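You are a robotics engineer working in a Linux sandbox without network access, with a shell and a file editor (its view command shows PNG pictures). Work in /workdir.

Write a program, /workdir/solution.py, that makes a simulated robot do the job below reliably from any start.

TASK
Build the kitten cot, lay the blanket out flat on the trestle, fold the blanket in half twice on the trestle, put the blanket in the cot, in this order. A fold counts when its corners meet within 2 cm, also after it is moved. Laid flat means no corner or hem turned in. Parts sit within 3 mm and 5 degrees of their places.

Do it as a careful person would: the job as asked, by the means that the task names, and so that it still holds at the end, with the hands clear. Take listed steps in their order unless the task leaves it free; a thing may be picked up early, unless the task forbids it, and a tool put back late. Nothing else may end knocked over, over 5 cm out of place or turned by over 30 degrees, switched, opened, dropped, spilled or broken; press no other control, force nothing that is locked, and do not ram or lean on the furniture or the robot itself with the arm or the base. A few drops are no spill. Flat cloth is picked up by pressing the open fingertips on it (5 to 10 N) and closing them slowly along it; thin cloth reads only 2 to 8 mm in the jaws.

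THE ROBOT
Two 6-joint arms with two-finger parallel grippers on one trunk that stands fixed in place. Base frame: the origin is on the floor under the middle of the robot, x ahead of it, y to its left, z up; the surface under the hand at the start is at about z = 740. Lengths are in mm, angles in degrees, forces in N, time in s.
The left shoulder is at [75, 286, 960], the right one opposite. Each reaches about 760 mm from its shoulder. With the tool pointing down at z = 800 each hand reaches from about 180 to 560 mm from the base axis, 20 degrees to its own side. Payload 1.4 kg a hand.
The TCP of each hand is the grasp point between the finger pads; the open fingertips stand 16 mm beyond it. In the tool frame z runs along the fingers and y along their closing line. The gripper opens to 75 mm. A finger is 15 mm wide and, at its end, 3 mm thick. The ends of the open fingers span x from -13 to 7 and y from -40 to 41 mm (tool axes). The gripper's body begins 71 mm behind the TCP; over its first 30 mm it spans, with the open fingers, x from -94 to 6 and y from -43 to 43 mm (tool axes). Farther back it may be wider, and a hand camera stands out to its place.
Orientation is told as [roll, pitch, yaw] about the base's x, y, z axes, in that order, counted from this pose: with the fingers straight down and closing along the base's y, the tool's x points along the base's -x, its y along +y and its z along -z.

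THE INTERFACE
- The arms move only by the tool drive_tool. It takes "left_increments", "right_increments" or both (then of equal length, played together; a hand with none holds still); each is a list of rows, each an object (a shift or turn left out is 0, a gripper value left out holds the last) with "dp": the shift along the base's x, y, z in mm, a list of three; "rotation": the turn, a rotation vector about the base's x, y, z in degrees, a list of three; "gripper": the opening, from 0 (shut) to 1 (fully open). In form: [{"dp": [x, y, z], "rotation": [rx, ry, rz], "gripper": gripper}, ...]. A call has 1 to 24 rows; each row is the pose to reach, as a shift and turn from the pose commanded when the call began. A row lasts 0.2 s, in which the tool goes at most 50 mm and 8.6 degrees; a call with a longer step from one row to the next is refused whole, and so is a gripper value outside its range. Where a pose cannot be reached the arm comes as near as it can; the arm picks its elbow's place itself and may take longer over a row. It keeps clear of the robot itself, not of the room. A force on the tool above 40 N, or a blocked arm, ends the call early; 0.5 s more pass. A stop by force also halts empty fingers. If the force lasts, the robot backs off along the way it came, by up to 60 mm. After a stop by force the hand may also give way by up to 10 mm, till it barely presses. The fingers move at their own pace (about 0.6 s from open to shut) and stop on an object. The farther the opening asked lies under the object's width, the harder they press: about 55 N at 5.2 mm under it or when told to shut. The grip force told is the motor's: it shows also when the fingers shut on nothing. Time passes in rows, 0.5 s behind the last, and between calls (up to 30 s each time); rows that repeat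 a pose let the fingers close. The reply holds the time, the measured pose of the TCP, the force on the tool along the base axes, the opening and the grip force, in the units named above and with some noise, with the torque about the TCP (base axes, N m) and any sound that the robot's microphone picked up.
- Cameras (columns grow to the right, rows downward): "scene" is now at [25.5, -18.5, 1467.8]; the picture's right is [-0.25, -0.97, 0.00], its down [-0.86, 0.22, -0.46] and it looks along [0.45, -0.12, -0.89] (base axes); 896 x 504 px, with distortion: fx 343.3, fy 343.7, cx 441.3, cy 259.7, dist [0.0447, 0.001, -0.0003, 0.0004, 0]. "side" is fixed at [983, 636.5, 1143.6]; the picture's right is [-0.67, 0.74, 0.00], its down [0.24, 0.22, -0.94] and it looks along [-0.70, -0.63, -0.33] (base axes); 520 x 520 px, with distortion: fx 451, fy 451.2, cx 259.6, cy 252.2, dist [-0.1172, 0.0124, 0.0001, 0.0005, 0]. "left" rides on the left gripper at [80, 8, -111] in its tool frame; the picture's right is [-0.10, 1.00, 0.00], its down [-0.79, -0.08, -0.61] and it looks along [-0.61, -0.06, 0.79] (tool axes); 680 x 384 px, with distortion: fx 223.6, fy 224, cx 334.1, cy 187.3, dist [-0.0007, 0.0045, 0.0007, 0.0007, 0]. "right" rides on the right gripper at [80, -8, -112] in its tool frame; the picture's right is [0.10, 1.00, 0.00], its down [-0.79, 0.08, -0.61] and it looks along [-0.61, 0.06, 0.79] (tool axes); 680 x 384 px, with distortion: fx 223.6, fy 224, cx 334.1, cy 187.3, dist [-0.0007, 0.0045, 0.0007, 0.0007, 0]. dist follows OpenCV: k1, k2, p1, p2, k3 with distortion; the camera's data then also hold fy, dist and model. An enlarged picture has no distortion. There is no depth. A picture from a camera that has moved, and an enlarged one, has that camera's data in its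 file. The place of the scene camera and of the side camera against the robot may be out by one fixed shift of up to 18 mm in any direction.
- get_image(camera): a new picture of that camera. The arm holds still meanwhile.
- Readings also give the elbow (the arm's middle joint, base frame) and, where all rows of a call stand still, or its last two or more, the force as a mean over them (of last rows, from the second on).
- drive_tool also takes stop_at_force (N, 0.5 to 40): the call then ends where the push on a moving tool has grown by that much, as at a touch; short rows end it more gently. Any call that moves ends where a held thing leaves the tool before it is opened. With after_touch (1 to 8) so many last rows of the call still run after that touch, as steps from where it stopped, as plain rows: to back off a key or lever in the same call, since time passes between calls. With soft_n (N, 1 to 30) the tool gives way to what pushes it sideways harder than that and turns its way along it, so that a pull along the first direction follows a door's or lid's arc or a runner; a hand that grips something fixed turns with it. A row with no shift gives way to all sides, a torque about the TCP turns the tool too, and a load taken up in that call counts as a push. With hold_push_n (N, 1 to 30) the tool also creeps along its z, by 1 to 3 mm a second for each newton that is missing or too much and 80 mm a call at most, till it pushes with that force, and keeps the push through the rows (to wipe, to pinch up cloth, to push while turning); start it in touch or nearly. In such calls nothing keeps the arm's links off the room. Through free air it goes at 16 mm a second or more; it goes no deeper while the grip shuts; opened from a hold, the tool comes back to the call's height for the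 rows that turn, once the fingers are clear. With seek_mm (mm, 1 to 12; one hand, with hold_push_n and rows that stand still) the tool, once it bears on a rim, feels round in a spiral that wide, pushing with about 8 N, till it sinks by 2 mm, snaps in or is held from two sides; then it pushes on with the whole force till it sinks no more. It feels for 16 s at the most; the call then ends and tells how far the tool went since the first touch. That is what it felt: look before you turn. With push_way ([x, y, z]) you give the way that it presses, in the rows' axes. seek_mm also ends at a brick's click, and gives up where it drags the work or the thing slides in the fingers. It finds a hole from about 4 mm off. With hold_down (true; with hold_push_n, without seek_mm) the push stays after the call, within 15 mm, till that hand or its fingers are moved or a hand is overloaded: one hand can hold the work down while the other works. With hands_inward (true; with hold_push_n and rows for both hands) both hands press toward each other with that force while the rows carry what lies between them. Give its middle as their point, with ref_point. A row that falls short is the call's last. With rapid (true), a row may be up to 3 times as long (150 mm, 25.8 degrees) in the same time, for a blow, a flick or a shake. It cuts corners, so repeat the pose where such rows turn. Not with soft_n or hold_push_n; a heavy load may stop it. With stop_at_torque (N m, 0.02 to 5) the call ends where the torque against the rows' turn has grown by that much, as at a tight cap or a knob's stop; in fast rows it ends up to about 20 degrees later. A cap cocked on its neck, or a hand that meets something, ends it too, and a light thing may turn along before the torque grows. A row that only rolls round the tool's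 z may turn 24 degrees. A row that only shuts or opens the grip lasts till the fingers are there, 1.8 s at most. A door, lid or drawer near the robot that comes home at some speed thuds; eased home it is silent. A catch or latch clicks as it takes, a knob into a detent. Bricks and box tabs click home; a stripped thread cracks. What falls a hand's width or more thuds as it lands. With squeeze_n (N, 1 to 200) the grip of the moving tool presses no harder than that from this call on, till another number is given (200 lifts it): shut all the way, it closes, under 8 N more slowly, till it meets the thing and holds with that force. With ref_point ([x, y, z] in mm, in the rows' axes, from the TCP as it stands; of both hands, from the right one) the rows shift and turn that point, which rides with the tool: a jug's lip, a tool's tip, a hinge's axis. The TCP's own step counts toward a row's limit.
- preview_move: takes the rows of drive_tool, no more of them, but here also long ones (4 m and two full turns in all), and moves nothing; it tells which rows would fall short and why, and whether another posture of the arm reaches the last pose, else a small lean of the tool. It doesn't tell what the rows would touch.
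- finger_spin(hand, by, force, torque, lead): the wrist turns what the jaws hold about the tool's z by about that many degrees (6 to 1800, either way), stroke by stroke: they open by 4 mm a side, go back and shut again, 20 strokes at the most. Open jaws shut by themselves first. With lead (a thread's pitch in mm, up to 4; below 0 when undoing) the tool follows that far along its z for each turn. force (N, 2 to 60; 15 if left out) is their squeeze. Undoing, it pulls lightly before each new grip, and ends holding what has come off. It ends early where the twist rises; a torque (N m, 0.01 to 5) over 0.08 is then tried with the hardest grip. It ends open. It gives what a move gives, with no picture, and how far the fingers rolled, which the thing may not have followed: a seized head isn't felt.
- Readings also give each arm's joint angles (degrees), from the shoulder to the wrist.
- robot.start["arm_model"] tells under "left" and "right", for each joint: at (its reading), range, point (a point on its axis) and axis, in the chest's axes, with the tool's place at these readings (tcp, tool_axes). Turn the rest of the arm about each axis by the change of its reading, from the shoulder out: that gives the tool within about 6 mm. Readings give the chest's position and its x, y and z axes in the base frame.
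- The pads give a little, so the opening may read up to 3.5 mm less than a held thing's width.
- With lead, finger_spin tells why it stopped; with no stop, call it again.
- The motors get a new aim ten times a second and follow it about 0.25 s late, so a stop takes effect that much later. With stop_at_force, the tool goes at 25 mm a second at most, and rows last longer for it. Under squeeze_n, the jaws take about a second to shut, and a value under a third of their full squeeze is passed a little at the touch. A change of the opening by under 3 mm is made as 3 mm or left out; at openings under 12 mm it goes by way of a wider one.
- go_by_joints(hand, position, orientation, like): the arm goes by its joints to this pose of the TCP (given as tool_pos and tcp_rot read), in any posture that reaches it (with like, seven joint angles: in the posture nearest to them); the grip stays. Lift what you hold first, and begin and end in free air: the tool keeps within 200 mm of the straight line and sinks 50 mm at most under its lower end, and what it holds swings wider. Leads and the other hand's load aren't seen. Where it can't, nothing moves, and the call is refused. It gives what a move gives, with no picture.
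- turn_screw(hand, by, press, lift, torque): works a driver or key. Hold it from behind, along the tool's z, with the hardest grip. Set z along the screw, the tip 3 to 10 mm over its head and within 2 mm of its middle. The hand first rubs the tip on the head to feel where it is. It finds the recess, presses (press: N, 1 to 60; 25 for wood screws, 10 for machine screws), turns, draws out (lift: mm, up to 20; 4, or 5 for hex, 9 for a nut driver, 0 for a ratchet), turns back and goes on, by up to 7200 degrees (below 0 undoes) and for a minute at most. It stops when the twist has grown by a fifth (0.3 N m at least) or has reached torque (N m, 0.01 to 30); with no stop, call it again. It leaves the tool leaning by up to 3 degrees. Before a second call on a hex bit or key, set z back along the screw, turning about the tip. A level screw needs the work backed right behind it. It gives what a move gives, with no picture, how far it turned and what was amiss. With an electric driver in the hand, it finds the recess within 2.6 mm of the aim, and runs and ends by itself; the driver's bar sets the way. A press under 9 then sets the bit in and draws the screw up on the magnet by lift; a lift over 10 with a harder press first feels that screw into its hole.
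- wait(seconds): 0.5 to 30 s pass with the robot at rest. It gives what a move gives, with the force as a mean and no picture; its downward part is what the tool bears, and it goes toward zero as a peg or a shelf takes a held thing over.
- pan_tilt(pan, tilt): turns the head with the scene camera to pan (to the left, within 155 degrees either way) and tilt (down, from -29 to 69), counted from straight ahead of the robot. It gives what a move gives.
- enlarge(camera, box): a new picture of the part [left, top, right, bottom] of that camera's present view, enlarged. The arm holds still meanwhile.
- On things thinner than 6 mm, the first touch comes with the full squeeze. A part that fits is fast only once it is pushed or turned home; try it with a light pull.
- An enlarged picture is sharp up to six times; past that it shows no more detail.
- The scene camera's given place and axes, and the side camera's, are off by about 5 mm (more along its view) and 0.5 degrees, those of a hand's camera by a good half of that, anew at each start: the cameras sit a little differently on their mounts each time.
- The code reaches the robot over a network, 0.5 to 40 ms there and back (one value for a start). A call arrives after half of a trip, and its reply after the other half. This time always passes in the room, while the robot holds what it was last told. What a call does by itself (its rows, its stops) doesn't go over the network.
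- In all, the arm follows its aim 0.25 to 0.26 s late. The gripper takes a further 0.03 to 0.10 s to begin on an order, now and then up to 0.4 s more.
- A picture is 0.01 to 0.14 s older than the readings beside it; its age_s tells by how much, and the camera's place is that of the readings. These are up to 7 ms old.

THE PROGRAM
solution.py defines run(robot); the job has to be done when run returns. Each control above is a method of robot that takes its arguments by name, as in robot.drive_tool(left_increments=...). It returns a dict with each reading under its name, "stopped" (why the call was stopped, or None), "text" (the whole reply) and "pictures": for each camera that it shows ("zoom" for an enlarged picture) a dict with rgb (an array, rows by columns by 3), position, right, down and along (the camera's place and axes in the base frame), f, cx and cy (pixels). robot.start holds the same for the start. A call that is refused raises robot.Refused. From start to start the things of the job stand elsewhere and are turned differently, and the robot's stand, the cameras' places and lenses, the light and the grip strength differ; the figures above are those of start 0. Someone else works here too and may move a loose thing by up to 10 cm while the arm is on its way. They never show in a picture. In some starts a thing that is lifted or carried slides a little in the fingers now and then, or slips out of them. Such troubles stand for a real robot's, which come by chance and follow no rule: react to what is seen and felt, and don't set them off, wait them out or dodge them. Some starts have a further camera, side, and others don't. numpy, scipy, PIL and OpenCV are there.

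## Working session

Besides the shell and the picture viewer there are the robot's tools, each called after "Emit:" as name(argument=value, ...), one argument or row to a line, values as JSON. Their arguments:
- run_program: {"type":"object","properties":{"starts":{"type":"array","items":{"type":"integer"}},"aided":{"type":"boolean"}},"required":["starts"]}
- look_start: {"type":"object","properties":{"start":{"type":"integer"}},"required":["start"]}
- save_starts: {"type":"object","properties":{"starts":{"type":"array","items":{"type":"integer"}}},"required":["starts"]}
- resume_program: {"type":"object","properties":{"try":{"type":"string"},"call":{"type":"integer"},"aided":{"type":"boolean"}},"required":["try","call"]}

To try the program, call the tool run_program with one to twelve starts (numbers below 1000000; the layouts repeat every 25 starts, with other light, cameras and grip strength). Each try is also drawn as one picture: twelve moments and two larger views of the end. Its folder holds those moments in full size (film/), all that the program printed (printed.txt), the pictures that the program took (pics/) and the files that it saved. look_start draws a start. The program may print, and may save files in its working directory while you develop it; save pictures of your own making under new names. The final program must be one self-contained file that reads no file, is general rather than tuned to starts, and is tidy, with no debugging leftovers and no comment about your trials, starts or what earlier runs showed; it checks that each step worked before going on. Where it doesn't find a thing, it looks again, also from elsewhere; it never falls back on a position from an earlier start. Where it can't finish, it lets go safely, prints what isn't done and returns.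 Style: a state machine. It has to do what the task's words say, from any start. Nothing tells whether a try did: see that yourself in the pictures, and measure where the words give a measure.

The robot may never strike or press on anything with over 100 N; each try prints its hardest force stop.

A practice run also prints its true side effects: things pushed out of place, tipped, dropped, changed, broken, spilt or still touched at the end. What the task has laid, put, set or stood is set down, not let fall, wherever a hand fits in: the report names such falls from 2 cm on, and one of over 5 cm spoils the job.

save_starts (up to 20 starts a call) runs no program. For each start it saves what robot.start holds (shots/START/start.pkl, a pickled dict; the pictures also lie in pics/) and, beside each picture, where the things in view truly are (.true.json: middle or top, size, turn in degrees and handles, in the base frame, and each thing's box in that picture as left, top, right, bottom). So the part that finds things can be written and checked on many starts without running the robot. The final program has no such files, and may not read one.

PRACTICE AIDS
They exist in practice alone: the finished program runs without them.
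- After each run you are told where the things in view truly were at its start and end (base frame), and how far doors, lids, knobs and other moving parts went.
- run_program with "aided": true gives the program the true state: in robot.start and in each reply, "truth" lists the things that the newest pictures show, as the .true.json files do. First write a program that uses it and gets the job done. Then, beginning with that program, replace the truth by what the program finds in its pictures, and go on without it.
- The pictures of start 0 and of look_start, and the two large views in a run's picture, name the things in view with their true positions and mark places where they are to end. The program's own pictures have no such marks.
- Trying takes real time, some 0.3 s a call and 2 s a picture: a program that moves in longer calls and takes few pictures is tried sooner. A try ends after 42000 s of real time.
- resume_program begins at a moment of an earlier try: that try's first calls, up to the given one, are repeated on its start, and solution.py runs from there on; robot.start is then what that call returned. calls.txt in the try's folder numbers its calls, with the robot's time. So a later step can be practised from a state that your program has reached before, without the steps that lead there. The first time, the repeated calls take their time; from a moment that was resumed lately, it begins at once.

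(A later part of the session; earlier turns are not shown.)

```bash
cd /workdir && cat src/i_fold.py
```

```text
# ---------------------------------------------------------------- folding

Q = dict(lead={1: (-13, -16, 0), -1: (-3, -16, 0)}, lead2={1: (-4, -6, 0), -1: (-6, -9, 0)}, s1l=(15, 45), s1r=(15, 45), s2l=(15, 45), s2r=(15, 45), wall=122, tilt=10, inset=18, splay=45, nod=30, narrow=4, short=42, drag=10, low=24, aside=5)


def rectangle(outline, way):
    """Where the four sides of an outline meet, counter-clockwise from the near right as seen along a heading."""
    points = outline.points[:, :2]
    box = cv2.boxPoints(cv2.minAreaRect(points.astype(np.float32))).astype(float)
    box = np.array([box[np.argmax(unit(box - box.mean(0)) @ toward(way + angle)[:2])] for angle in (-135, -45, 45, 135)])

    def side(start, end, across):
        run, inset = (points - start) @ unit(end - start), (points - start) @ unit(across - start)
        near = points[(inset < 50) & (run > 35) & (run < 120)]
        if len(near) < 10:
            raise Trouble("the blanket doesn't lie as a rectangle")
        x, y, *point = cv2.fitLine(near.astype(np.float32), cv2.DIST_HUBER, 0, 0.01, 0.01).ravel()
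        return -y, x, np.dot((-y, x), point)

    lines = np.array([(side(corner, before, after), side(corner, after, before))
                      for before, corner, after in zip(np.roll(box, 1, 0), box, np.roll(box, -1, 0))])
    return np.array([at_height(np.linalg.solve(pair[:, :2], pair[:, 2]), TABLE_Z) for pair in lines])


def misfit(outline, way, size):
    """By how many mm an outline's sides miss a size, and by how many it strays from sharp corners and fair sides."""
    if abs(outline.area / np.prod(size) - 1) < 0.2:
        with contextlib.suppress(Trouble):
            corners = rectangle(outline, way)
            sides = np.roll(corners, -1, 0) - corners
            dents = np.abs(np.cross(unit(sides), outline.points[:, None] - corners)[..., 2]).min(1)
            gaps = norm((outline.points[:, None] - corners)[..., :2]).min(0)
            trace("misfit", norm(sides), dents.max(), gaps)
            return np.abs(norm(sides) - np.tile(size, 2)).max(), max(dents.max() / 2, gaps.max())
    return np.inf, np.inf


class Fold:
    """The way of the hands that bring one edge of the lying blanket over onto the opposite one.

    corners run counter-clockwise from the right end of the edge that is lifted, as seen along the fold;
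    sides tells for each hand whether it takes the left end (1) or the right one (-1).
    On its way up, the edge draws the rest of the blanket after it by a drag.
    """

    def __init__(self, outline, corners, sides, layers, drag):
        self.outline, self.sides, self.layers, self.drag = outline, sides, layers, drag
        run = corners[[1, 2]].mean(0) - corners[[0, 3]].mean(0)
        self.way, self.length = heading(run), norm(run)
        self.starts = {hand: corners[(3 + 3 * side) // 2] for hand, side in sides.items()}
        self.ends = {hand: corners[(3 + side) // 2] for hand, side in sides.items()}
        self.flaps = dict.fromkeys(sides, 19 + 4 * layers)
        self.nips = {hand: corner_nip(self.starts[hand] + 6 * loose * toward(self.way), self.way - 45 * side, 38 + 6 * layers, P["step"] * loose).facing(self.way)
                     for hand, side in sides.items() for loose in [layers > 1 and side > 0]}

    def point(self, hand, corners, run, up):
        """The fingers at a crease gather more cloth, so they come down farther in."""
        inset = Q["inset"] + 22 * (corners is self.ends and self.layers > 1 > self.sides[hand])
        return corners[hand] + turn(EZ, self.way) @ (run, -self.sides[hand] * inset, up)

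    def station(self, hand, point, share, **options):
        """The fingers turn from the hanging cloth to the lying one as the share of it that lies grows."""
        side = self.sides[hand]
        care = (np.array([0.4, 0.15, 0.25]) + 0.5 * (share == 1)) * (1.4 ** side if self.layers > 1 else 1)
        return Station(point, self.way + Q["splay"] * side * share, -Q["nod"] * share, care, sway=-25 * side * (1 - share), **options)

    def tug(self):
        return {hand: [Station(self.point(hand, self.starts, 6, 24), nip.closing, care=(0.6, 0.3, 0.6), margin=4, give=15)]
                for hand, nip in self.nips.items()}

    def lift(self):
        lying, stations = self.length / 2 + 25, {}
        line = self.length - self.drag - lying - 42
        for hand, flap in self.flaps.items():
            free = self.length - flap
            high = np.interp(lying, *trailing(free, np.linspace(0, free - 1, 50)))
            course = [(12 + line / 4, 0.4 * high), (0.6 * line, 0.75 * high), (line, high), (line + 10, free - lying + 35)]
            stations[hand] = [self.station(hand, self.point(hand, self.starts, *stop), 0, give=30) for stop in course]
            stations[hand][-1].shown = np.concatenate([np.linspace(*self.ends.values(), 3) - (self.drag + back) * toward(self.way) for back in (0, 30, 90)])
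        return stations

    def descent(self, drag=0.0):
        stations = {}
        for hand, flap in self.flaps.items():
            free = self.length / 2 - flap
            course = [(*trailing(free, share * free, 0.25), share) for share in (0, 0.15, 0.4, 0.65)] + [(free, 11, 1)]
            stations[hand] = [self.station(hand, self.point(hand, self.ends, run - drag - self.length / 2, up + 6 * self.layers), share,
                                           opening=20, margin=4, give=0) for run, up, share in course]
        return stations

    def course(self):
        return {hand: self.lift()[hand][2:] + row[2::2] for hand, row in self.descent(self.drag).items()}

    def slide(self, hand, outline, drag):
        """How the corner that a hand is to meet has slid."""
        offsets = self.ends[hand] - self.outline.points
        return outline.follow(self.outline, (norm(offsets) < 260) & (offsets @ toward(self.way) < 160), shift(-drag * toward(self.way)))

    def gauge(self, hand, outline, hold):
        """Measures the flap in a hand by how far the taut cloth reaches from it."""
        with contextlib.suppress(Unseen):
            end = apply(self.slide(hand, outline, 18), self.ends[hand])
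            flap = (self.ends[hand] - self.starts[hand] - end + hold) @ toward(self.way)
            self.flaps[hand] += 0.4 * self.layers * (np.clip(flap, 12, 55) - self.flaps[hand])
        trace("flap", hand, self.flaps[hand], flap=(self, hand, outline, hold))

    def aim(self, outline, leads):
        """Follows the corners that are to be met; a hidden one is taken to have slid like the other."""
        slides = {}
        for hand in HANDS:
            with contextlib.suppress(Unseen):
                slides[hand] = self.slide(hand, outline, self.drag)
                slides.setdefault(OTHER[hand], slides[hand])
        if not slides:
            raise Unseen("too little of the blanket's hem is in sight")
        self.way += np.mean([heading(slide[:3, 0]) for slide in slides.values()])
        self.ends = {hand: apply(slides[hand], self.ends[hand]) + turn(EZ, self.way) @ leads[side] for hand, side in self.sides.items()}


class Transfer:
    """The way of the hands that carry the folded blanket by the ends of its open long edge and lay it across the cot."""

    def __init__(self, outline, corners):
        way, self.sides = heading(corners[[0, 3]].mean(0) - corners[1:3].mean(0)), {"left": -1, "right": 1}
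        rim = outline.picture.raised(outline.points, TABLE_Z + 14)
        low, high = np.percentile(rim @ turn(EZ, way), (5, 95), 0)
        self.start, self.length = frame(turn(EZ, way)) @ shift(low[0], (low[1] + high[1]) / 2, TABLE_Z), high[0] - low[0]
        self.nips = {hand: Squeeze(rim, way - 45 * side, P["chord"] if side > 0 else 70).facing(way) for hand, side in self.sides.items()}
        self.holds = {hand: apply(inverse(self.start), nip.point + nip.slide) for hand, nip in self.nips.items()}
        self.hanging = self.length - Q["short"]

    def bed(self, cot):
        """Where in the cot the held edge is to lie."""
        return min((cot @ frame(turn(EZ, way)) @ shift(10 - self.length / 2, -Q["aside"], COT_FLOOR) for way in (-90, 90)), key=lambda bed: bed[0, 0])

    def strain(self, cot):
        """How far the hands must stretch, huddle up to the body or turn, to lay the blanket in a cot that stands so."""
        bed = self.bed(cot)
        points = apply(bed, [[(run, hold[1], 0) for run in (self.length, 30)] for hold in self.holds.values()])
        reach = norm((points - [[ARM_BASE[hand]] for hand in self.holds])[..., :2])
        return (((np.maximum(reach - 560, 0) / 50) ** 2 + (np.maximum(270 - points[..., 0], 0) / 25) ** 2).sum()
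                + ((heading(-bed[:3, 0]) + 12) / 15) ** 2)

    def stations(self, place, course):
        """The right hand, which has the four corners, keeps its attitude best and comes down farthest."""
        return {hand: [Station(apply(place, (run, self.holds[hand][1] - Q["narrow"] * side, max(up, 34 * (side < 0)))), heading(place[:3, 0]) + 45 * side, 0,
                               np.array([0.4, 0.2 + 0.4 * (side > 0) * (1 - share), 0.5 - 0.2 * share]) * 1.4 ** side, opening=40 - 20 * share, margin=2, give=30 * int(share), sway=Q["tilt"] * (side > 0) * (1 - share))
                       for run, up in course for share in [np.clip(up / 100 - 0.3, 0, 1)]] for hand, side in self.sides.items()}

    def peel(self):
        return self.stations(self.start, [(100, 110)])

    def lift(self, cot):
        rise = self.stations(self.start, [(0.6 * self.length, self.hanging - 20), (0.6 * self.length, self.hanging + 110)])
        over = self.stations(self.bed(cot), [(0.6 * self.length, self.hanging + 85), (self.length + Q["drag"], self.hanging + 55)])
        return {hand: rise[hand] + over[hand] for hand in HANDS}

    def descent(self, cot):
        course = [trailing(self.hanging, share * self.hanging) for share in (0.01, 0.2, 0.4, 0.6, 0.75)]
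        course = [(self.length + Q["drag"] - run, up) for run, up in course if up > Q["low"] + 10]
        return self.stations(self.bed(cot), course + [(Q["short"] - 8, Q["low"])])

    def course(self, cot):
        """The stations that decide how to take hold; the right hand's camera is to be on the outside."""
        stations = {hand: self.lift(cot)[hand][1::2] + self.descent(cot)[hand][2:3] + self.descent(cot)[hand][-1:] for hand in HANDS}
        stations["right"][-1].flips = (0,)
        return stations

    def squaring(self, cot):
        bed, (run, out, _) = self.bed(cot), self.holds["right"] + (8, -18, 0)
        return [Station(apply(bed, (Q["short"], out, up)), heading(bed[:3, 0]) + 45, care=(1, 0.5, 2), choices=pinching(0), opening=18, margin=1, give=0)
                for out, up in ((out, 80), (out, 10), (Q["wall"], 10), (110, 90))]

    def vacated(self):
        """The patch of the trestle that comes into view as the four corners are peeled off it."""
        return apply(self.start, block(np.arange(15, 64, 3), self.holds["right"][1] + np.arange(-66, 7, 3), [4]))


class Folder:
    """Folds the flat blanket twice and lays it in the cot."""

    def __init__(self, cloth):
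        self.cloth, self.rig, self.scene = cloth, cloth.rig, cloth.scene

    def fold(self, folds, leads):
        """Makes the easiest of some folds; leads tell how far the corners are to land from those that are seen."""
        cloth, rig = self.cloth, self.rig
        fold = min(folds, key=lambda fold: cloth.effort(fold.nips, fold.course())) if folds[1:] else folds[0]
        trace("fold", fold.sides, fold.ends)
        cloth.take(fold.nips, fold.course())
        cloth.carry(fold.tug(), pace=0.3)
        outline = cloth.look()
        for hand in HANDS:
            fold.gauge(hand, outline, tip(rig.pose(hand)))
        cloth.carry(fold.lift(), pace=0.4)
        fold.aim(cloth.look(), leads)
        cloth.lower(cloth.plan(fold.descent(), cloth.flips)[0],
                    {hand: (1 - side * (fold.layers - 1)) / 2 for hand, side in fold.sides.items()})
        trace("stage", stage=(cloth, fold), keep_at=(self, fold))
        self.leave(fold)

    def leave(self, fold):
        self.cloth.let_go({hand: length * toward(fold.way + angle * side) for hand, side in fold.sides.items() for length, angle in [Q["s%d%s" % (fold.layers, "lr"[side < 0])]]})

    def fold_once(self, outline, corners):
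        """Folds the near half onto the far one, which it first draws within reach of both hands."""
        crease, back = (corners[[0, 3]] + corners[[1, 2]]) / 2, unit(corners[0] - corners[1])
        nearest = np.interp(corners[3, 1], (250, 300), (305, 255))
        drag = max(drag for drag in range(30, 221, 5) if drag == 30 or (self.scene.on_table(crease + drag * back, 45).all()
                                                                        and (crease + drag * back)[:, 0].min() > nearest))
        self.fold([Fold(outline, corners, {"left": 1, "right": -1}, 1, drag)], Q["lead"])

    def fold_twice(self, outline, corners):
        drag = np.clip(-40 - corners[1, 1], 30, LONG / 2 - 15)
        self.fold([Fold(outline, np.roll(corners, 1, 0), {"left": side, "right": -side}, 2, drag) for side in (1, -1)], Q["lead2"])

    def tuck_in(self, outline, corners):
        """Lays the folded blanket in the cot; tells where in the cot its four corners are."""
        cloth, rig, cot, transfer = self.cloth, self.rig, self.scene.cot, Transfer(outline, corners)
        cloth.take(transfer.nips, transfer.course(cot))
        cloth.carry(transfer.peel(), pace=0.4)
        picture = rig.close_up(transfer.vacated(), 90, "right")
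        left_behind = sample(colour_masks(picture)["cloth"].astype(np.float32), picture.pixels(transfer.vacated())).mean()
        trace("taken", left_behind, tuck=cloth, marked=(picture, transfer.vacated()))
        if left_behind > 0.03:
            raise Trouble("a layer of the blanket was left behind")
        cloth.carry(transfer.lift(cot), pace=0.4)
        rig.stay(HANDS, bias=rig.sag(HANDS, 0.7), rows=4)
        trace("over", tuck=cloth, keep_at=(self, transfer))
        return self.lay_in(transfer)

    def lay_in(self, transfer):
        cloth, rig, cot = self.cloth, self.rig, self.scene.cot
        cloth.carry(transfer.descent(cot), pace=0.4)
        trace("laid", tuck=cloth)
        cloth.flips = {}
        rig.stay(HANDS, dict.fromkeys(HANDS, (10, 75)), rows=6, more=True)
        rig.move({hand: shift(90 * EZ) @ rig.goal[hand] for hand in HANDS}, pace=0.4)
        trace("released", state=(cloth, "A"))
        self.square_up(transfer)
        return apply(inverse(cot) @ transfer.bed(cot), transfer.holds["right"])

    def square_up(self, transfer):
        """Presses the ridge down that the grip has left at the four corners, and pushes them even against the cot's rail."""
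        rig, hand = self.rig, "right"
        above, pressed, pushed, clear = self.cloth.plan({hand: transfer.squaring(self.scene.cot)}, {hand: 0})[0][hand]
        rig.move({hand: above}, {hand: 18}, rows=3)
        free = rig.sag([hand])
        rig.move({hand: pressed}, bias={hand: free[hand] + rig.lean(hand, -3 * EZ)}, pace=0.4)
        trace("patted", tip(rig.pose(hand)) - tip(pressed), tuck=self.cloth)
        rig.move({hand: pushed}, pace=0.3)
        trace("pushed", tip(rig.pose(hand)) - tip(pushed), tuck=self.cloth)
        rig.move({hand: [shift(25 * EZ) @ blend(rig.pose(hand), pushed, 0.3), clear]}, bias=free, pace=0.4)
```

```bash
cd /workdir && cat dev/t2.py; cat dev/lib.py
```

```text
R=dict(mode='edge',depth=44,step=8,inset=28,nod=35,nod_end=25,drag=20,low=14,push=4,flap=30,open=45,back=12,wide=0,fr=0.3,splay=0,goal=(500,70),press=8)
def offs(c,tag,way,pts=None,size=400):
    if SPY[0] is None: print(tag); return
    at=(tip(c.rig.pose('left'))+tip(c.rig.pose('right')))/2; at=at_height(at,(at[2]+760)/2)
    p=c.rig.close_up(at+block((-130,260),(-190,190),[0]) if pts is None else pts,4); C=np.array(SPY[0].T['blanket']['own_corners'],float)[c.ids][[1,0,3,2]]
    img=cv2.resize(u8(p),(p.size[0]*size//p.size[1],size),interpolation=cv2.INTER_AREA)
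    if 'side' in SPY[0].start['pictures'] and R.get('side',1): img=np.concatenate([img,side_view(at if pts is None else C.mean(0),230,200,(460,400))],1)
    trace('OFF'+tag,*((C[1:]-C[0])@turn(EZ,way)).round().astype(int).tolist(),'z',int(C[0,2]-740),'max',int(max(norm((p-q)[:2]) for p in C for q in C)),[c.rig.gap(h) for h in HANDS],img=img)
def turn_round(f,outline,corners):
    cloth,rig=f.cloth,f.rig
    way=heading(corners[1:3].mean(0)-corners[[0,3]].mean(0)); start=frame(turn(EZ,way),corners.mean(0)); end=frame(turn(EZ,cloth.way(90)),at_height(R['goal'],TABLE_Z))
    spots={'left':(55,80),'right':(-45,-75)}
    st={h:[Station(apply(pl,(*spots[h],up)),heading(pl[:3,0])-45,care=(0.6,0.4,0.6),opening=30,margin=2,give=0) for s,up in ((0,80),(0,12),(.25,12),(.5,12),(.75,12),(1,12),(1,80)) for pl in [blend(start,end,s)]] for h in HANDS}
    paths=cloth.plan(st)[0]
    rig.travel({h:p[0] for h,p in paths.items()},f.scene.boxes(),dict.fromkeys(HANDS,30)); free=rig.sag(HANDS)
    rig.move({h:p[1] for h,p in paths.items()},bias={h:free[h]+rig.lean(h,-R['push']*EZ) for h in HANDS},pace=.5,more=True)
    rig.move({h:p[2:-1] for h,p in paths.items()},pace=.35); trace('turned',[(tip(rig.pose(h))-tip(rig.goal[h]),rig.goal[h][:3,2]) for h in HANDS])
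    rig.move({h:[shift(30*EZ)@rig.pose(h),p[-1]] for h,p in paths.items()},bias=free,pace=.5)
class Carry:
    def __init__(s,outline,corners):
        way=heading(corners[1:3].mean(0)-corners[[0,3]].mean(0)); rim=outline.picture.raised(outline.points,TABLE_Z+12)
        low,high=np.percentile(rim@turn(EZ,way),(5,95),0); s.start,s.length,s.width=frame(turn(EZ,way))@shift(low[0],(low[1]+high[1])/2,TABLE_Z),*(high-low)[:2]
        s.nips={}
        for h,side in SIDE.items():
            if R['mode']=='edge': n=Nip(apply(s.start,(R['depth'],side*(s.width/2-R['inset']),0)),way,R['depth']+14,step=R['step'])
            if R['mode']=='corner': n=corner_nip(apply(s.start,(0,side*s.width/2,0)),way-45*side,R['depth']+12,R['step'])
            if R['mode']=='squeeze': n=Squeeze(rim,way-45*side,70)
            s.nips[h]=n.facing(way)
        s.holds={h:apply(inverse(s.start),n.point+getattr(n,'slide',0)) for h,n in s.nips.items()}; s.twist={h:wrap(n.closing-way) for h,n in s.nips.items()}
        s.hanging=s.length-R['flap']
    def stations(s,place,course):
        return {h:[Station(apply(place,(run,s.holds[h][1]+side*R['wide'],up)),heading(place[:3,0])+s.twist[h],tilt*np.cos(np.radians(s.twist[h])),(0.5,0.3,0.4),opening=20,margin=2,give=30*int(share),sway=tilt*np.sin(np.radians(s.twist[h]))*SW)
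                   for run,up in course for share in [np.clip(up/100-0.3,0,1)] for tilt in [R['nod']*share+R['nod_end']*(1-share)]] for h,side in SIDE.items()}
    def lift(s):
        return s.stations(s.start,[(s.length-run,up+10) for run,up in [trailing(s.hanging,k*s.hanging,.2) for k in (.7,.4,.1)]]+[(s.length-30,s.hanging+70)])
    def descent(s,bed):
        course=[(0,s.hanging+55)]+[trailing(s.hanging,k*s.hanging,R['fr']) for k in (.01,.2,.4,.6,.75)]
        return s.stations(bed,[(s.length+R['drag']-run,up+8) for run,up in course]+[(R['flap'],R['low'])])
SW=-1
def carry_trial(f,o,corners,bed=None):
    c,rig=f.cloth,f.rig; t=Carry(o,corners); bed=t.start if bed is None else bed(t); way=heading(t.start[:3,0]); P['press']=R['press']
    c.take(t.nips,{h:t.lift()[h][1::2]+t.descent(bed)[h][1::5] for h in HANDS}); offs(c,'nip',way)
    c.carry(t.lift(),pace=.4); d=t.descent(bed); c.carry({h:d[h][:1] for h in HANDS},pace=.4); rig.stay(HANDS,bias=rig.sag(HANDS,.7),rows=4); way=heading(bed[:3,0]); offs(c,'hang',way); trace('z',[rig.goal[h][:3,2] for h in HANDS])
    c.carry({h:d[h][1:] for h in HANDS},pace=.35); offs(c,'laid',way); trace('z',[rig.goal[h][:3,2] for h in HANDS])
    c.flips={}; rig.move({h:shift(-R['back']*bed[:3,0])@rig.goal[h] for h in HANDS},dict.fromkeys(HANDS,(10,R['open'])),rows=5,more=True)
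    rig.move({h:shift(90*EZ-20*bed[:3,0])@rig.goal[h] for h in HANDS},pace=.4); return way
def try_t2(robot,run,call,**k):
    j,st=again(robot,run,call); R.update(k); c,f=j.cloth,j.folder; offs(c,'start',c.way(-90),j.outline.points)
    turn_round(f,*j.shape()); o=c.look(); offs(c,'turned',c.way(),o.points)
    way=carry_trial(f,o,rectangle(o,c.way())); o=c.look(); offs(c,'end',way,o.points)
CALL={12:102,7:136,15:129,2:130,13:156}
def t2(robot,**k): try_t2(robot,'098',CALL[start_no()],**k)
S=dict(depth=50,step=14,pin=10,gap=48,sway=35,nod0=0,nod=30,low=22,drag=25,stroke=15,press=8,narrow=0,see=1,short=30)
class Scoop(Transfer):
    def __init__(s,o,co):
        super().__init__(o,co); way=heading(s.start[:3,0]); rim=o.picture.raised(o.points,TABLE_Z+10); s.inward=way-45
        s.corner=rim[np.argmin(rim@toward(s.inward))]; s.nips['right']=corner_nip(s.corner,s.inward,S['depth'],S['step']).facing(way)
        s.holds['right']=apply(inverse(s.start),s.nips['right'].point); s.hanging=s.length-35
    def bed(s,cot): return s.start
    def stations(s,place,course):
        st=super().stations(place,course); way=heading(place[:3,0])
        st['right']=[Station(apply(place,(run,s.holds['right'][1]-Q['narrow'],up)),way-45*(1-share),S['nod']*(1-share)+S['nod0']*share,(0.7,0.4,0.6),opening=20,margin=2,give=30*int(share),sway=-S['sway']*share) for run,up in course for share in [np.clip(up/100-0.3,0,1)]]
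        return st
    def course(s,cot): return {h:s.lift(cot)[h][1::2]+s.descent(cot)[h][2:3]+s.descent(cot)[h][-1:] for h in HANDS}
def scoop_trial(f,o,co):
    c,rig=f.cloth,f.rig; Q.update({k:S[k] for k in ('low','drag','narrow','short')}); t=Scoop(o,co); way=c.way(-90); n=t.nips['right']; P['press']=S['press']; course=t.course(None)
    if S['pin']:
        pt=n.point+S['gap']*toward(t.inward); pins=[Station(pt+up*EZ,t.inward,-35,(0.3,0.2,0.3),margin=2,give=0) for up in (90,10,10)]
        paths,flips=c.plan({'right':n.stations(),'left':pins}); rig.travel({'left':paths['left'][0]},f.scene.boxes(),{'left':0}); free=rig.sag(['left'])
        rig.move({'left':paths['left'][1]},bias={'left':free['left']+rig.lean('left',-S['pin']*EZ)},pace=.4); c.flips['left']=0; trace('pin',tip(rig.pose('left'))-pt,rig.goal['left'][:3,2])
    if S['see'] and SPY[0]: PEEK[:]=['right',[]]
    ok=c.pinch({'right':n},None if S['pin'] else course)
    if PEEK: sheet(PEEK[1],5); PEEK[:]=[]
    if S['pin']: del c.flips['left']; rig.move({'left':[shift(30*EZ)@rig.pose('left'),shift(60*toward(t.inward))@paths['left'][0]]},bias=free)
    offs(c,'nip',way); P['press']=8
    if S.get('only'): return way
    c.take({'left':t.nips['left']},None)
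    c.carry(t.peel(),pace=.4); c.carry(t.lift(None),pace=.4); rig.stay(HANDS,bias=rig.sag(HANDS,.7),rows=4); offs(c,'hang',way); trace('z',[rig.goal[h][:3,2] for h in HANDS],c.flips)
    c.carry(t.descent(None),pace=.4); offs(c,'laid',way); trace('z',[rig.goal[h][:3,2] for h in HANDS])
    c.let_go({'right':-S['stroke']*toward(t.inward)}); c.flips={}
    rig.stay(['left'],{'left':(10,75)},rows=6,more=True); rig.move({'left':shift(90*EZ)@rig.goal['left']},pace=.4); return way
def t3(robot,**k):
    j,st=again(robot,'098',CALL[start_no()]); S.update(k); c,f=j.cloth,j.folder
    way=scoop_trial(f,*j.shape())
    if not S.get('only'): o=c.look(); offs(c,'end',way,o.points)
import glob,json,os,sys,pickle,time
for _f in sorted(glob.glob('/workdir/src/*.py')):
    exec(compile(open(_f).read(),_f,'exec'))
from PIL import Image
np.set_printoptions(precision=1,suppress=True,linewidth=170)
def load(path):
    d=json.load(open(path[:-4]+'.json')); d['rgb']=np.array(Image.open(path).convert('RGB'))
    p=Picture(d); p.path=path; return p
def save(path,img): Image.fromarray(np.asarray(img).astype(np.uint8)).save(path)
def mosaic(imgs,cols,path='/tmp/m.png',w=None):
    imgs=[np.dstack([i]*3) if i.ndim==2 else i for i in imgs]
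    if w: imgs=[cv2.resize(i,(w,int(i.shape[0]*w/i.shape[1])),interpolation=cv2.INTER_AREA) for i in imgs]
    h=max(i.shape[0] for i in imgs);w=max(i.shape[1] for i in imgs);rows=-(-len(imgs)//cols)
    m=np.zeros((h*rows,w*cols,3),np.uint8)
    for k,i in enumerate(imgs): m[h*(k//cols):h*(k//cols)+i.shape[0],w*(k%cols):w*(k%cols)+i.shape[1]]=i
    save(path,m)
def label(img,t,at=(4,14)):
    cv2.putText(img,str(t),at,0,0.5,(0,0,0),3);cv2.putText(img,str(t),at,0,0.5,(255,255,0),1);return img
def truth(s):
    d={}
    for s2 in (s%25,s%25+25):
        for f in glob.glob(f'/workdir/shots/{s2}/pics/*.true.json'):
            for o in json.load(open(f))['things']: d[o['name']]=o
    return d
import re
def start_no(): return int(re.search(r'start(\d+)',os.getcwd()).group(1))
def log(*a):
    with open('log.txt','a') as f: f.write(' '.join(map(str,a))+'\n')
class Spy:
    """dev wrapper: logs every call and keeps truth"""
    def __init__(s,robot):
        s._r=robot; s.start=robot.start; s.Refused=robot.Refused; s.T={o['name']:o for o in robot.start.get('truth',[])}; s.n=0; s.t0=time.time()
        s.f=open('calls.pkl','wb'); SPY[0]=s; s.t=0; pickle.dump(robot.start,open('start.pkl','wb')); open('src.txt','w').write(''.join(open(f).read() for f in sorted(glob.glob('/workdir/src/*.py'))))
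    def __getattr__(s,name):
        def call(**k):
            r=getattr(s._r,name)(**k); s.n+=1; s.t=r.get('t',s.t)
            s.T.update({o['name']:o for o in r.get('truth',[])})
            pickle.dump((s.n,name,k,{a:b for a,b in r.items() if a!='pictures'},time.time()-s.t0),s.f); s.f.flush()
            extra=[l for l in r['text'].split('\n') if not re.match(r'(t:|left_|right_|chest|head pan|taken|\S+ joints allow|[\d.]+ times|stops so far)',l)]
            if extra or r['stopped']: log('   #',s.n,name,r.get('t'),extra)
            return r
        return call
def box(c,size,yaw=0):
    return np.array([np.array(c)+turn(EZ,yaw)@(np.array(s)*size/2) for s in itertools.product((-1,1),repeat=3)])
def calls(d):
    out=[];f=open(d+'/calls.pkl','rb')
    try:
        while True: out.append(pickle.load(f))
    except Exception: return out
def pic(d):
    p=Picture.__new__(Picture); p.__dict__=dict(d); p.rgb=p.rgb.astype(np.float32); return p
def draw(p,parts,pose,img=None,col=(255,255,0),covers=()):
    img=u8(p) if img is None else img
    for u in outline(p,parts,pose,covers)[1]: cv2.circle(img,tuple((u*16).astype(int)),12,col,-1,cv2.LINE_AA,4)
    return img

def u8(p): return np.clip(p.rgb,0,255).astype(np.uint8)
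SPY=[None]; _k=[0]
def fmt(x):
    if isinstance(x,(float,np.floating)): return f'{x:.2f}'
    return str(x)
def trace(*a,show=None,img=None,outline=None,hands=(),board=None,pose=None,keep=None,quiet=False,grips=None,stage=None,job=None,peek=None,tuck=None,flap=None,marked=None,keep_at=None,state=None):
    s=SPY[0]
    if quiet: return
    if s is None: print(*map(fmt,a)); return
    tag=''
    if keep is not None and KEEP[0]:
        pk=lambda p: {**p.__dict__,'rgb':u8(p)}
        pickle.dump(([pk(p) for p in keep[0]],*keep[1:],dict(s.T)),open(f'k{s.n:03d}.pkl','wb'))
    if board and s.T:
        if pose is None: s.get_image(camera='scene')
        if board in s.T:
            o=s.T[board]; c=s.T['kitten cot'] if 'kitten cot' in s.T else s.T['cot']; C=frame(turn(EZ,c['yaw']),at_height(c.get('centre',c.get('top')),740)); mid=(0,0,o['size'][2]/2)
            t=apply(inverse(C),o['centre'])
            if pose is None: a+=('TRUE',t-apply(SEATS[board],mid),wrap(o['yaw']-c['yaw']),o['tilt'])
            else: a+=('ERR',apply(pose,mid)-t,wrap(heading(pose[:3,0])-o['yaw']+c['yaw']))
    if outline is not None:
        img=show_outline(outline,s.T); pickle.dump((s.n,outline.points,s.T.get('blanket')),open(f'o{s.n:03d}.pkl','wb'))
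    if stage:
        c,f=stage; p=c.rig.close_up(np.array([e+turn(EZ,f.way)@v for e in f.ends.values() for v in block((50,-f.length/2-50),(-40,40),[0])]),0); C=np.array(s.T['blanket']['own_corners'],float)-c.off; A=turn(EZ,f.way); tips={h:tip(c.rig.pose(h)) for h in HANDS}
        pickle.dump(({**p.__dict__,'rgb':u8(p)},C,f,tips,{h:c.rig.joints(h) for h in HANDS}),open(f's{s.n:03d}.pkl','wb')); i=lambda v:np.round(v).astype(int).tolist()
        for h in HANDS:
            near=C[np.abs((C-f.ends[h])@A[:,1])<90]; near=near[np.argsort(near[:,2])]
            a+=(h[0],'tip',i((tips[h]-f.ends[h])@A),'off',i((tips[h]-tip(c.rig.goal[h]))@A),'z',c.rig.goal[h][:3,2]@A,'C',i((near-f.ends[h])@A))
        img=cv2.resize(u8(p),(p.size[0]*400//p.size[1],400),interpolation=cv2.INTER_AREA)
    if job:
        j,st=job; c=j.cloth; tag={'FOLD_ONCE':'FLAT','FOLD_TWICE':'1','DRAW_COT_NEAR':'2','CHECK_BED':'COT','WITHDRAW':'COT'}.get(st.name)
        if tag and not j.setbacks[st]:
            try: fold_state(c,c.look(apply(j.scene.cot,COT_RIM)) if tag=='COT' else j.outline,tag)
            except Exception as e: why(e)
        tag=''; checkpoint(j.rig,j,st)
        if st.name=='FOLD_ONCE' and VARY: vary()
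        if st.name in HALT or s.t>CAP[0]+200 and st.name!='CHECK_BED' or s.t>CAP[0] and st.name in('SPREAD','PASS_BOARD','FETCH_BOARD'): raise SystemError('halt')
    if peek and PEEK:
        c,nips=peek; rig=c.rig
        while rig.queue: rig._send({})
        h=PEEK[0]; n=nips[h]; PEEK[1].append(np.concatenate([cv2.resize(u8(rig.close_up(n.point+block((-45,55),(-65,65),[15]),0)),(360,280),interpolation=cv2.INTER_AREA),cv2.resize(np.asarray(s.enlarge(camera=h,box=[250,130,430,270])['pictures']['zoom']['rgb']).astype(np.uint8),(360,280))])); C=np.array(s.T['blanket']['own_corners'],float)[c.ids][[1,0,3,2]]; A=turn(EZ,n.closing)
        a=(a[0],rig.gap(h),'tips',((apply(rig.pose(h),TIP+np.outer((-.5,.5),EY)*rig.gap(h))-n.point)@A).round().astype(int).tolist(),'C',((C-n.point)@A).astype(int).tolist())
    if flap:
        f,h,o,hold=flap; A=turn(EZ,f.way); L=(o.points-hold)@A; sd=f.sides[h]; bare=sample(colour_masks(o.picture)['green'].astype(np.float32),o.picture.pixels(o.points+6*o.outward))>.5; ok=bare&(o.outward@A[:,1]*sd>.8)
        a+=('tip',((hold-f.starts[h])@A).round().astype(int).tolist(),'hem',[int(np.median(L[m,1])*sd) if m.any() else None for r in (50,90,130) for m in [ok&(abs(L[:,0]-r)<15)]])
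    if tuck:
        c=tuck; at=(tip(c.rig.pose('left'))+tip(c.rig.pose('right')))/2; at=at_height(at,(at[2]+760)/2); img=cv2.resize(u8(c.rig.close_up(at+block((-190,190),(-190,190),[0]),0)),(460,400),interpolation=cv2.INTER_AREA)
        if 'side' in s.start['pictures'] and VERBOSE[0]: img=np.concatenate([img,side_view(at,230,200,(460,400))])
        C=np.array(s.T['blanket']['own_corners'],float)[c.ids][[1,0,3,2]]; a+=((C-at_height(C[0],740)).astype(int).tolist(),'max',int(max(norm((p-q)[:2]) for p in C for q in C)),'span',c.span(),norm(tip(c.rig.goal['left'])-tip(c.rig.goal['right'])),[c.rig.gap(h) for h in HANDS])
< truncated lines 191-194 >
...s=[cv2.resize(np.asarray(s.enlarge(camera=h,box=[250,130,430,270])['pictures']['zoom']['rgb']).astype(np.uint8),(360,280)) for h in nips]; img=np.concatenate(ims,1)
        if 'blanket' in s.T:
            C=np.array(s.T['blanket']['own_corners'])
            for h,n in nips.items():
                d=C-tip(rig.pose(h)); d=d[np.argsort(norm(d))]; d=d[norm(d)<max(norm(d[0])+1,70)]; a+=('CORNER',(d@turn(EZ,n.closing+180*(n.back<0))).astype(int).tolist())
    if hands and VERBOSE[0]:
        ims=[np.asarray(s.get_image(camera=h)['pictures'][h]['rgb']).astype(np.uint8) for h in hands if h in s.start['pictures']]
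        ims=[cv2.resize(i[120:384,190:490],(575,506),interpolation=cv2.INTER_CUBIC) if i.shape[0]==384 else cv2.resize(i,(506,506)) if i.shape[0]==520 else cv2.resize(i[:,150:750],(600,506)) for i in ims]
        img=np.concatenate(ims,1)
    if (outline is not None or hands) and 'blanket' in s.T: a=a+('TRUE',np.array(s.T['blanket']['own_corners']).astype(int).tolist(),s.T['blanket'].get('lies_open'))
    if state:
        c=state[0]; c.rig.close_up(apply(c.scene.cot,COT_RIM),0); C=np.array(s.T['blanket']['own_corners'],float)[c.ids][[1,0,3,2]]; v=c.scene.cot[:3,1]*np.sign(c.scene.cot[0,1]); A=np.array([np.cross(v,EZ),v,EZ]).T
        log('FOLD'+state[1],*((C[1:]-at_height(C[0],740))@A).round().astype(int).tolist(),'max',int(max(norm((p-q)[:2]) for p in C for q in C)))
    if keep_at: checkpoint(keep_at[0].rig,*keep_at)
    if show is not None or img is not None:
        _k[0]+=1; tag=f'd{_k[0]:03d}_{a[0]}.jpg'.replace(' ','_'); Image.fromarray(draw(*show) if img is None else img).save(tag,quality=88)
    log(f'[{s.n} t={s.t} r={time.time()-s.t0:.0f}]',*map(fmt,a),tag)
def show_outline(o,T=None,marks=()):
    p=o.picture; im=u8(p)
    for u in p.pixels(o.points[::2]): cv2.circle(im,tuple((u*16).astype(int)),10,(255,255,0),-1,cv2.LINE_AA,4)
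    for t in o.tips():
        u=p.pixels(t.point); cv2.circle(im,tuple(u.astype(int)),5,(0,255,255),1); label(im,f'{t.score:.2f}',tuple(p.pixels(t.point-22*toward(t.inward)).astype(int)-(14,-4)))
    if T is not None and 'blanket' in T:
        for i,c in enumerate(T['blanket']['own_corners']):
            u=p.pixels(c).astype(int); cv2.drawMarker(im,tuple(u),(255,255,255),cv2.MARKER_CROSS,12,1); cv2.putText(im,str(i),tuple(u+(5,-5)),0,0.7,(255,255,255),2)
    for m in marks: cv2.drawMarker(im,tuple(p.pixels(m).astype(int)),(0,0,255),cv2.MARKER_TILTED_CROSS,10,2)
    return im

VERBOSE=[True]; KEEP=[False]
import traceback
def guard(f):
    def run(robot):
        globals()["print"]=log
        try: f(Spy(robot))
        except Exception as e:
            tb=traceback.extract_tb(e.__traceback__); log('EXC',repr(e)[:300],[(t.name,t.lineno) for t in tb[1:]])
    return run
class Ideal:
    """offline robot: goes exactly where told"""
    class Refused(Exception): pass
    def __init__(s,pan=-4):
        s.P={h:rest_pose(h,2) for h in HANDS}; s.G={h:75. for h in HANDS}; s.t=0; s.rows=[]
        a=turn(EZ,pan)@turn(EY,55)
        s.start=s.r(); s.start['pictures']={'scene':dict(rgb=np.zeros((504,896,3)),position=[27,-3,1468],right=-a[:,1],down=-a[:,2],along=a[:,0],f=343,cx=448,cy=252)}
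        for h in HANDS:
            R=s.P[h][:3,:3]; sd=SIDE[h]; s.start['pictures'][h]=dict(rgb=np.zeros((384,680,3)),position=apply(s.P[h],(80,8*sd,-111)),right=R@[-.1*sd,1,0],down=R@[-.79,-.08*sd,-.61],along=R@[-.61,-.06*sd,.79],f=224,cx=340,cy=192)
    def r(s):
        d={'stopped':None,'t':s.t,'text':''}
        for h in HANDS:
            d[h+'_tool_pos']=s.P[h][:3,3].copy(); d[h+'_tcp_rot']=Rotation.from_matrix(s.P[h][:3,:3]@DOWN).as_euler('xyz',True); d[h+'_finger_gap']=max(s.G[h],8); d[h+'_contact_force']=[0,0,0]
        return d
    def drive_tool(s,**k):
        for h in HANDS:
            if h+'_increments' in k:
                rows=k[h+'_increments']; P=s.P[h]; n=len(rows)
                for row in rows:
                    s.P[h]=frame(turn(row.get('rotation',[0,0,0]))@P[:3,:3],P[:3,3]+row['dp']); s.G[h]=row.get('gripper',s.G[h]/75)*75; s.rows.append((h,s.P[h]))
        s.t+=0.2*n+0.5
        return s.r()
def offline(s):
    L=pickle.load(open('/workdir/dev/layouts.pkl','rb'))[s]
    g=Rig(Ideal(heading(L['table'][:3,0])-4)); sc=Scene(g)
    sc.table,sc.table_size,sc.cot,sc.rack,sc.leaflet=L['table'],np.array([740.,1380]),L['cot'],L['rack'],L['leaflet']
    sc.boards={n:sc.rack@RACK_SLOT[n] for n in BOARDS}; sc.expect_blanket(truth(s)['blanket']['corners'])
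    return g,sc
def sub(f,a,b):
    f='/workdir/src/'+[x for x in os.listdir('/workdir/src') if x.startswith(f)][0]; s=open(f).read(); assert s.count(a)==1,(f,s.count(a),a); open(f,'w').write(s.replace(a,b))
def prepared(robot):
    """dev: survey, cached per start number"""
    g=Rig(robot); sc=Scene(g); f=f'/workdir/dev/cache/{start_no()}.pkl'
    if os.path.exists(f):
        d=pickle.load(open(f,'rb')); sc.__dict__.update(d['scene']); g.gains,g.correction=d['gains'],d['correction']
        for h in HANDS: g.calibration[h]=Calibration(h,d['cal'][h]); g.goal[h]=g.pose(h)
        g.reading=robot.pan_tilt(pan=d['pan'],tilt=55); sc.rest(which=2); g.look()
    else:
        sc.survey(); pan=[c[2]['pan'] for c in calls('.') if c[1]=='pan_tilt'][-1]
        pickle.dump(dict(scene={k:v for k,v in sc.__dict__.items() if k!='rig'},gains=g.gains,correction=g.correction,cal={h:g.calibration[h].values for h in HANDS},pan=pan),open(f,'wb'))
    return g,sc
def cut(f,a,b,new):
    f='/workdir/src/'+[x for x in os.listdir('/workdir/src') if x.startswith(f)][0]; s=open(f).read(); i=s.index(a); j=s.index(b,i) if b else len(s); open(f,'w').write(s[:i]+new+s[j:])

class Replay:
    """feeds a recorded try back to the program"""
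    class Refused(Exception): pass
    def __init__(s,d,start):
        s.C=calls(d); s.files=sorted(f for f in glob.glob(d+'/pics/*.png') if not os.path.basename(f).startswith('000')); s.n=0; s.T={}
        s.files.sort(key=lambda f:int(os.path.basename(f).split('_')[0]))
        f=d+'/start.pkl'
        s.start=pickle.load(open(f if os.path.exists(f) else f'/workdir/shots/{start}/start.pkl','rb'))
    def __getattr__(s,name):
        def call(**k):
            if s.n>=len(s.C): raise EOFError
            c=s.C[s.n]; s.n+=1; assert c[1]==name,(s.n,c[1],name)
            r=dict(c[3]); s.T.update({o['name']:o for o in r.get('truth',[])})
            if name in ('enlarge','get_image'):
                f=s.files.pop(0); d=json.load(open(f[:-4]+'.json')); d['rgb']=np.array(Image.open(f).convert('RGB'))
                r['pictures']={'zoom' if name=='enlarge' else k['camera']:d}
            return r
        return call
def checkpoint(g,*objs):
    r=g.robot; g.robot=None; rd=g.reading; g.reading={a:b for a,b in rd.items() if a!='pictures'}
    pickle.dump((g,)+objs,open(f'cp{r.n}.pkl','wb')); g.robot=r; log('checkpoint',r.n)
def restore(robot,path):
    o=pickle.load(open(path,'rb')); o[0].robot=robot; robot.start['pictures']={'scene':0,'left':0,'right':0,**pickle.load(open(os.path.dirname(path)+'/start.pkl','rb'))['pictures']}; return o

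def why(e): log('TROUBLE',str(e)[:150],[(t.name,t.lineno) for t in traceback.extract_tb(e.__traceback__)[1:]])

VARY={}; _rng=np.random.default_rng()
def vary():
    d={}
    for k,v in VARY.items(): x=v[_rng.integers(len(v))]; d.update(zip(k.split(','),x) if ',' in k else {k:x})
    for k,x in d.items(): (Q if k in Q else P)[k]=x
    log('FOLDV',d)
def film(c,hand='right'):
    t=tip(c.rig.pose(hand)); m=(t+at_height(SPY[0].T['blanket']['centre'] if t[2]>1100 and t[1]>-250 else c.scene.cot[:3,3],770))/2
    p=c.rig.close_up(m+block((-190,190),(-190,190),[0]),0); return cv2.resize(u8(p),(p.size[0]*270//p.size[1],270),interpolation=cv2.INTER_AREA)

HALT=[]; PEEK=[]; CAP=[1e9]
def side_view(at,w=170,h=80,size=(640,300)):
    s=SPY[0]; p=Picture(pickle.load(open(f'/workdir/shots/{start_no()}/start.pkl','rb'))['pictures']['side']); u=p.pixels(at); k=np.array([w,h])*p.focal[0]/norm(p.eye-at)
    return cv2.resize(np.asarray(s.enlarge(camera='side',box=[int(v) for v in np.clip(np.r_[u-k,u+k],0,520)])['pictures']['zoom']['rgb']).astype(np.uint8),size,interpolation=cv2.INTER_AREA)
def sheet(ims,cols=3):
    ims=ims+[ims[0]*0]*(-len(ims)%cols); trace('scoop',img=np.concatenate([np.concatenate(ims[i:i+cols],1) for i in range(0,len(ims),cols)],0))
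def pop():
    L=open('/workdir/dev/queue.txt').read().strip().split('\n'); open('/workdir/dev/queue.txt','w').write('\n'.join(L[1:])); log('BEGIN',time.ctime(),L[0]); return L[0]
def fold_state(c,o,tag):
    """offsets from the bottom corner: along the long side outward, across outward, height"""
    C=np.array(SPY[0].T['blanket']['own_corners'],float); way=c.way() if tag!='COT' else heading(c.scene.cot[:3,1]*np.sign(c.scene.cot[0,1])); R=rectangle(o,way); sides=norm(np.roll(R,-1,0)-R).astype(int)
    u=unit(R[1]+R[0]-R[2]-R[3]); A=np.array([u,np.cross(EZ,u),EZ]).T; rel=lambda i,j:((C[c.ids[i]]-at_height(C[c.ids[j]],740))@A).round().astype(int).tolist()
    if tag=='FLAT': c.ids=[int(np.argmin(norm(C-r))) for r in R]; D=(C[c.ids]-R)[:,:2]; c.off=np.r_[np.median(D,0),0]; log('FOLD0',sides,norm(D-np.median(D,0)).astype(int),C[c.ids,2].astype(int)-740,SPY[0].T['blanket']['lies_open']); return R
    if tag=='1': log('FOLD1',sides,'A',rel(3,2),'B',rel(0,1))
    else: log('FOLD'+tag,sides,rel(0,1),rel(3,1),rel(2,1),'max',int(max(norm((a-b)[:2]) for a in C for b in C)))
    ps=[c.rig.close_up(R[k]+block((-75,45),(-60,60),[10])+(0,15*s,0),0) for k,s in ((1,1),(2,-1))[:1+(tag=='1')]] if tag!='COT' else [c.rig.close_up(C.mean(0)+block((-60,60),(-60,60),[0]),0)]
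    pickle.dump((tag,[{**p.__dict__,'rgb':u8(p)} for p in [o.picture]+ps],R,C[c.ids]),open(f'z{SPY[0].n:03d}.pkl','wb')); trace('zoom',img=np.concatenate([cv2.resize(u8(p),(500,500),interpolation=cv2.INTER_AREA) for p in ps],1))
    return R
def whole(robot,first='FETCH_BOARD'):
    g,sc=prepared(robot); j=Job(robot); j.rig,j.scene,j.homes=g,sc,dict(cot=sc.cot,rack=sc.rack,leaflet=sc.leaflet); j.builder,j.cloth=Builder(g,sc),Cloth(g,sc); j.spreader,j.folder=Spreader(j.cloth),Folder(j.cloth)
    if first=='MAKE_ROOM': no_build()
    j.run(State[first]); return j
def again(robot,run,call):
    g,j,st=restore(robot,f'/workdir/runs/{run}_start{start_no()}/cp{call}.pkl'); j.begun[st]-=1; return j,st
class _Old(pickle.Unpickler):
    def find_class(s,m,n): return (lambda v:next(x for x in State if x.task==v[0])) if n=='State' else super().find_class(m,n)
def again(robot,run,call):
    d=f'/workdir/runs/{run}_start{start_no()}'; g,j,st=_Old(open(f'{d}/cp{call}.pkl','rb')).load(); g.robot=robot; robot.t=g.reading['t']; robot.n=call; open('start.pkl','wb').write(open(d+'/start.pkl','rb').read())
    robot.start['pictures']={'scene':0,'left':0,'right':0,**pickle.load(open(d+'/start.pkl','rb'))['pictures']}
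    j.begun={**dict.fromkeys(State,0),**j.begun}; j.setbacks={**dict.fromkeys(State,0),**j.setbacks}; j.begun[st]-=1
    if not isinstance(j.setbacks,dict): j.setbacks=dict.fromkeys(State,0); j.due=st; j.spreader.shortfall=15.
    return j,st
def try_tuck(robot,run,call,see=True,whole=False,**k):
    j,st=again(robot,run,call); [(Q if a in Q and not a.startswith('P') else P).update({a.lstrip('P'):b}) for a,b in k.items()]; c=j.cloth
    if see: PEEK[:]=['right',[]]
    if not whole:
        def stop(*a,**k): raise SystemError('halt')
        c.carry=stop
    try: j.tuck_in(); j.scene.rest(which=2); fold_state(c,c.look(),'COT')
    finally:
        if see: sheet(PEEK[1],5)

def no_build():
    global RIBS,RIB_GRASPS
    RIBS,RIB_GRASPS=12.,RACK_SLOT['footboard']@shift(0,0,50)@frame(turn(EX,12))@plate_grasps([0],[0],range(-50,51,10))@shift(-TIP)
    def f(sc): sc.boards={n:sc.rack@RACK_SLOT[n] for n in BOARDS}
    Scene.find_empty_rack=f
def shots(d):
    """call number -> (picture file, last arm reading, truth)"""
    files=sorted((f for f in glob.glob(d+'/pics/*.png') if not os.path.basename(f).startswith('000')),key=lambda f:int(os.path.basename(f).split('_')[0])); out={}; rd=None; T={}
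    for c in calls(d):
        T={**T,**{o['name']:o for o in c[3].get('truth',[])}}
        if 'left_tool_pos' in c[3]: rd=c[3]
        if c[1] in('enlarge','get_image'): out[c[0]]=(files.pop(0),rd,T,c[2]['camera'])
    return out
def job_at(d,call):
    n=max(k for k in (int(re.search(r'cp(\d+)',f)[1]) for f in glob.glob(d+'/cp*.pkl')) if k<=call); return _Old(open(f'{d}/cp{n}.pkl','rb')).load()[1]
class Still:
    """hands out recorded pictures"""
    def __init__(s,S,zoom=None,scene=None): s.S,s.z,s.s=S,zoom,scene
    def _p(s,n):
        f=s.S[n][0]; d=json.load(open(f[:-4]+'.json')); d['rgb']=np.array(Image.open(f).convert('RGB')); return d
    def enlarge(s,**k): return {'pictures':{'zoom':s._p(s.z)}}
    def get_image(s,**k): return {'pictures':{'scene':s._p(s.s)}}

def setq(k): [(P if a in P else Q).update({a:b}) for a,b in k.items()]
def mid(robot,run,call):
    d=f'/workdir/runs/{run}_start{start_no()}'; g,*o=_Old(open(f'{d}/cp{call}.pkl','rb')).load(); g.robot=robot; robot.t=g.reading['t']; robot.n=call; open('start.pkl','wb').write(open(d+'/start.pkl','rb').read())
    robot.start['pictures']={'scene':0,'left':0,'right':0,**pickle.load(open(d+'/start.pkl','rb'))['pictures']}; return o
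def try_lay(robot,run,call,**k):
    f,tr=mid(robot,run,call); setq(k); f.lay_in(tr); c=f.cloth; fold_state(c,c.look(apply(f.scene.cot,COT_RIM)),'COT')
def try_all(robot,run,call,**k):
    j,st=again(robot,run,call); setq(k); c=j.cloth; j.tuck_in(); fold_state(c,c.look(apply(j.scene.cot,COT_RIM)),'COT')
def try_leave(robot,run,call,**k):
    f,fo=mid(robot,run,call); setq(k); f.leave(fo); c=f.cloth; fold_state(c,c.look(),str(fo.layers))
def stroke(f,tr,hand,pts,closing=0,opening=60,pace=.3,sway=0,nod=0):
    """pts: (run from the held edge, outward from the middle, up from the floor)"""
    c,rig=f.cloth,f.rig; bed=tr.bed(f.scene.cot); side=tr.sides[hand]; way=heading(bed[:3,0]); o=np.ravel(opening)
    pts=[(*pts[0][:2],90)]+list(pts)+[(*pts[-1][:2],90)]
    path=c.plan({hand:[Station(apply(bed,(a,side*b,u)),way+closing*side,nod*side,(1,.5,2),pinching(nod*side),max(o),1,give=0,sway=sway*side) for a,b,u in pts]})[0][hand]
    rig.travel({hand:path[0]},f.scene.boxes('blanket'),{hand:o[0]}); rig.move({hand:path[1]},bias={hand:rig.sag([hand])[hand]+rig.lean(hand,-Q.get("push",4)*EZ)},pace=.5); log('at',apply(inverse(bed),tip(rig.pose(hand))))
    rig.move({hand:path[2:-1]},{hand:o},pace=pace,rows=5); log('to',apply(inverse(bed),tip(rig.pose(hand)))); rig.move({hand:path[-1]},pace=.5)
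def try_pat(robot,run,call,strokes,**k):
    f,tr=mid(robot,run,call); setq(k); f.lay_in(tr); c=f.cloth
    for s in strokes: stroke(f,tr,*s); fold_state(c,c.look(apply(f.scene.cot,COT_RIM)),'COT')
exec(compile(open('/workdir/dev/t2.py').read(),'t2','exec'))
```

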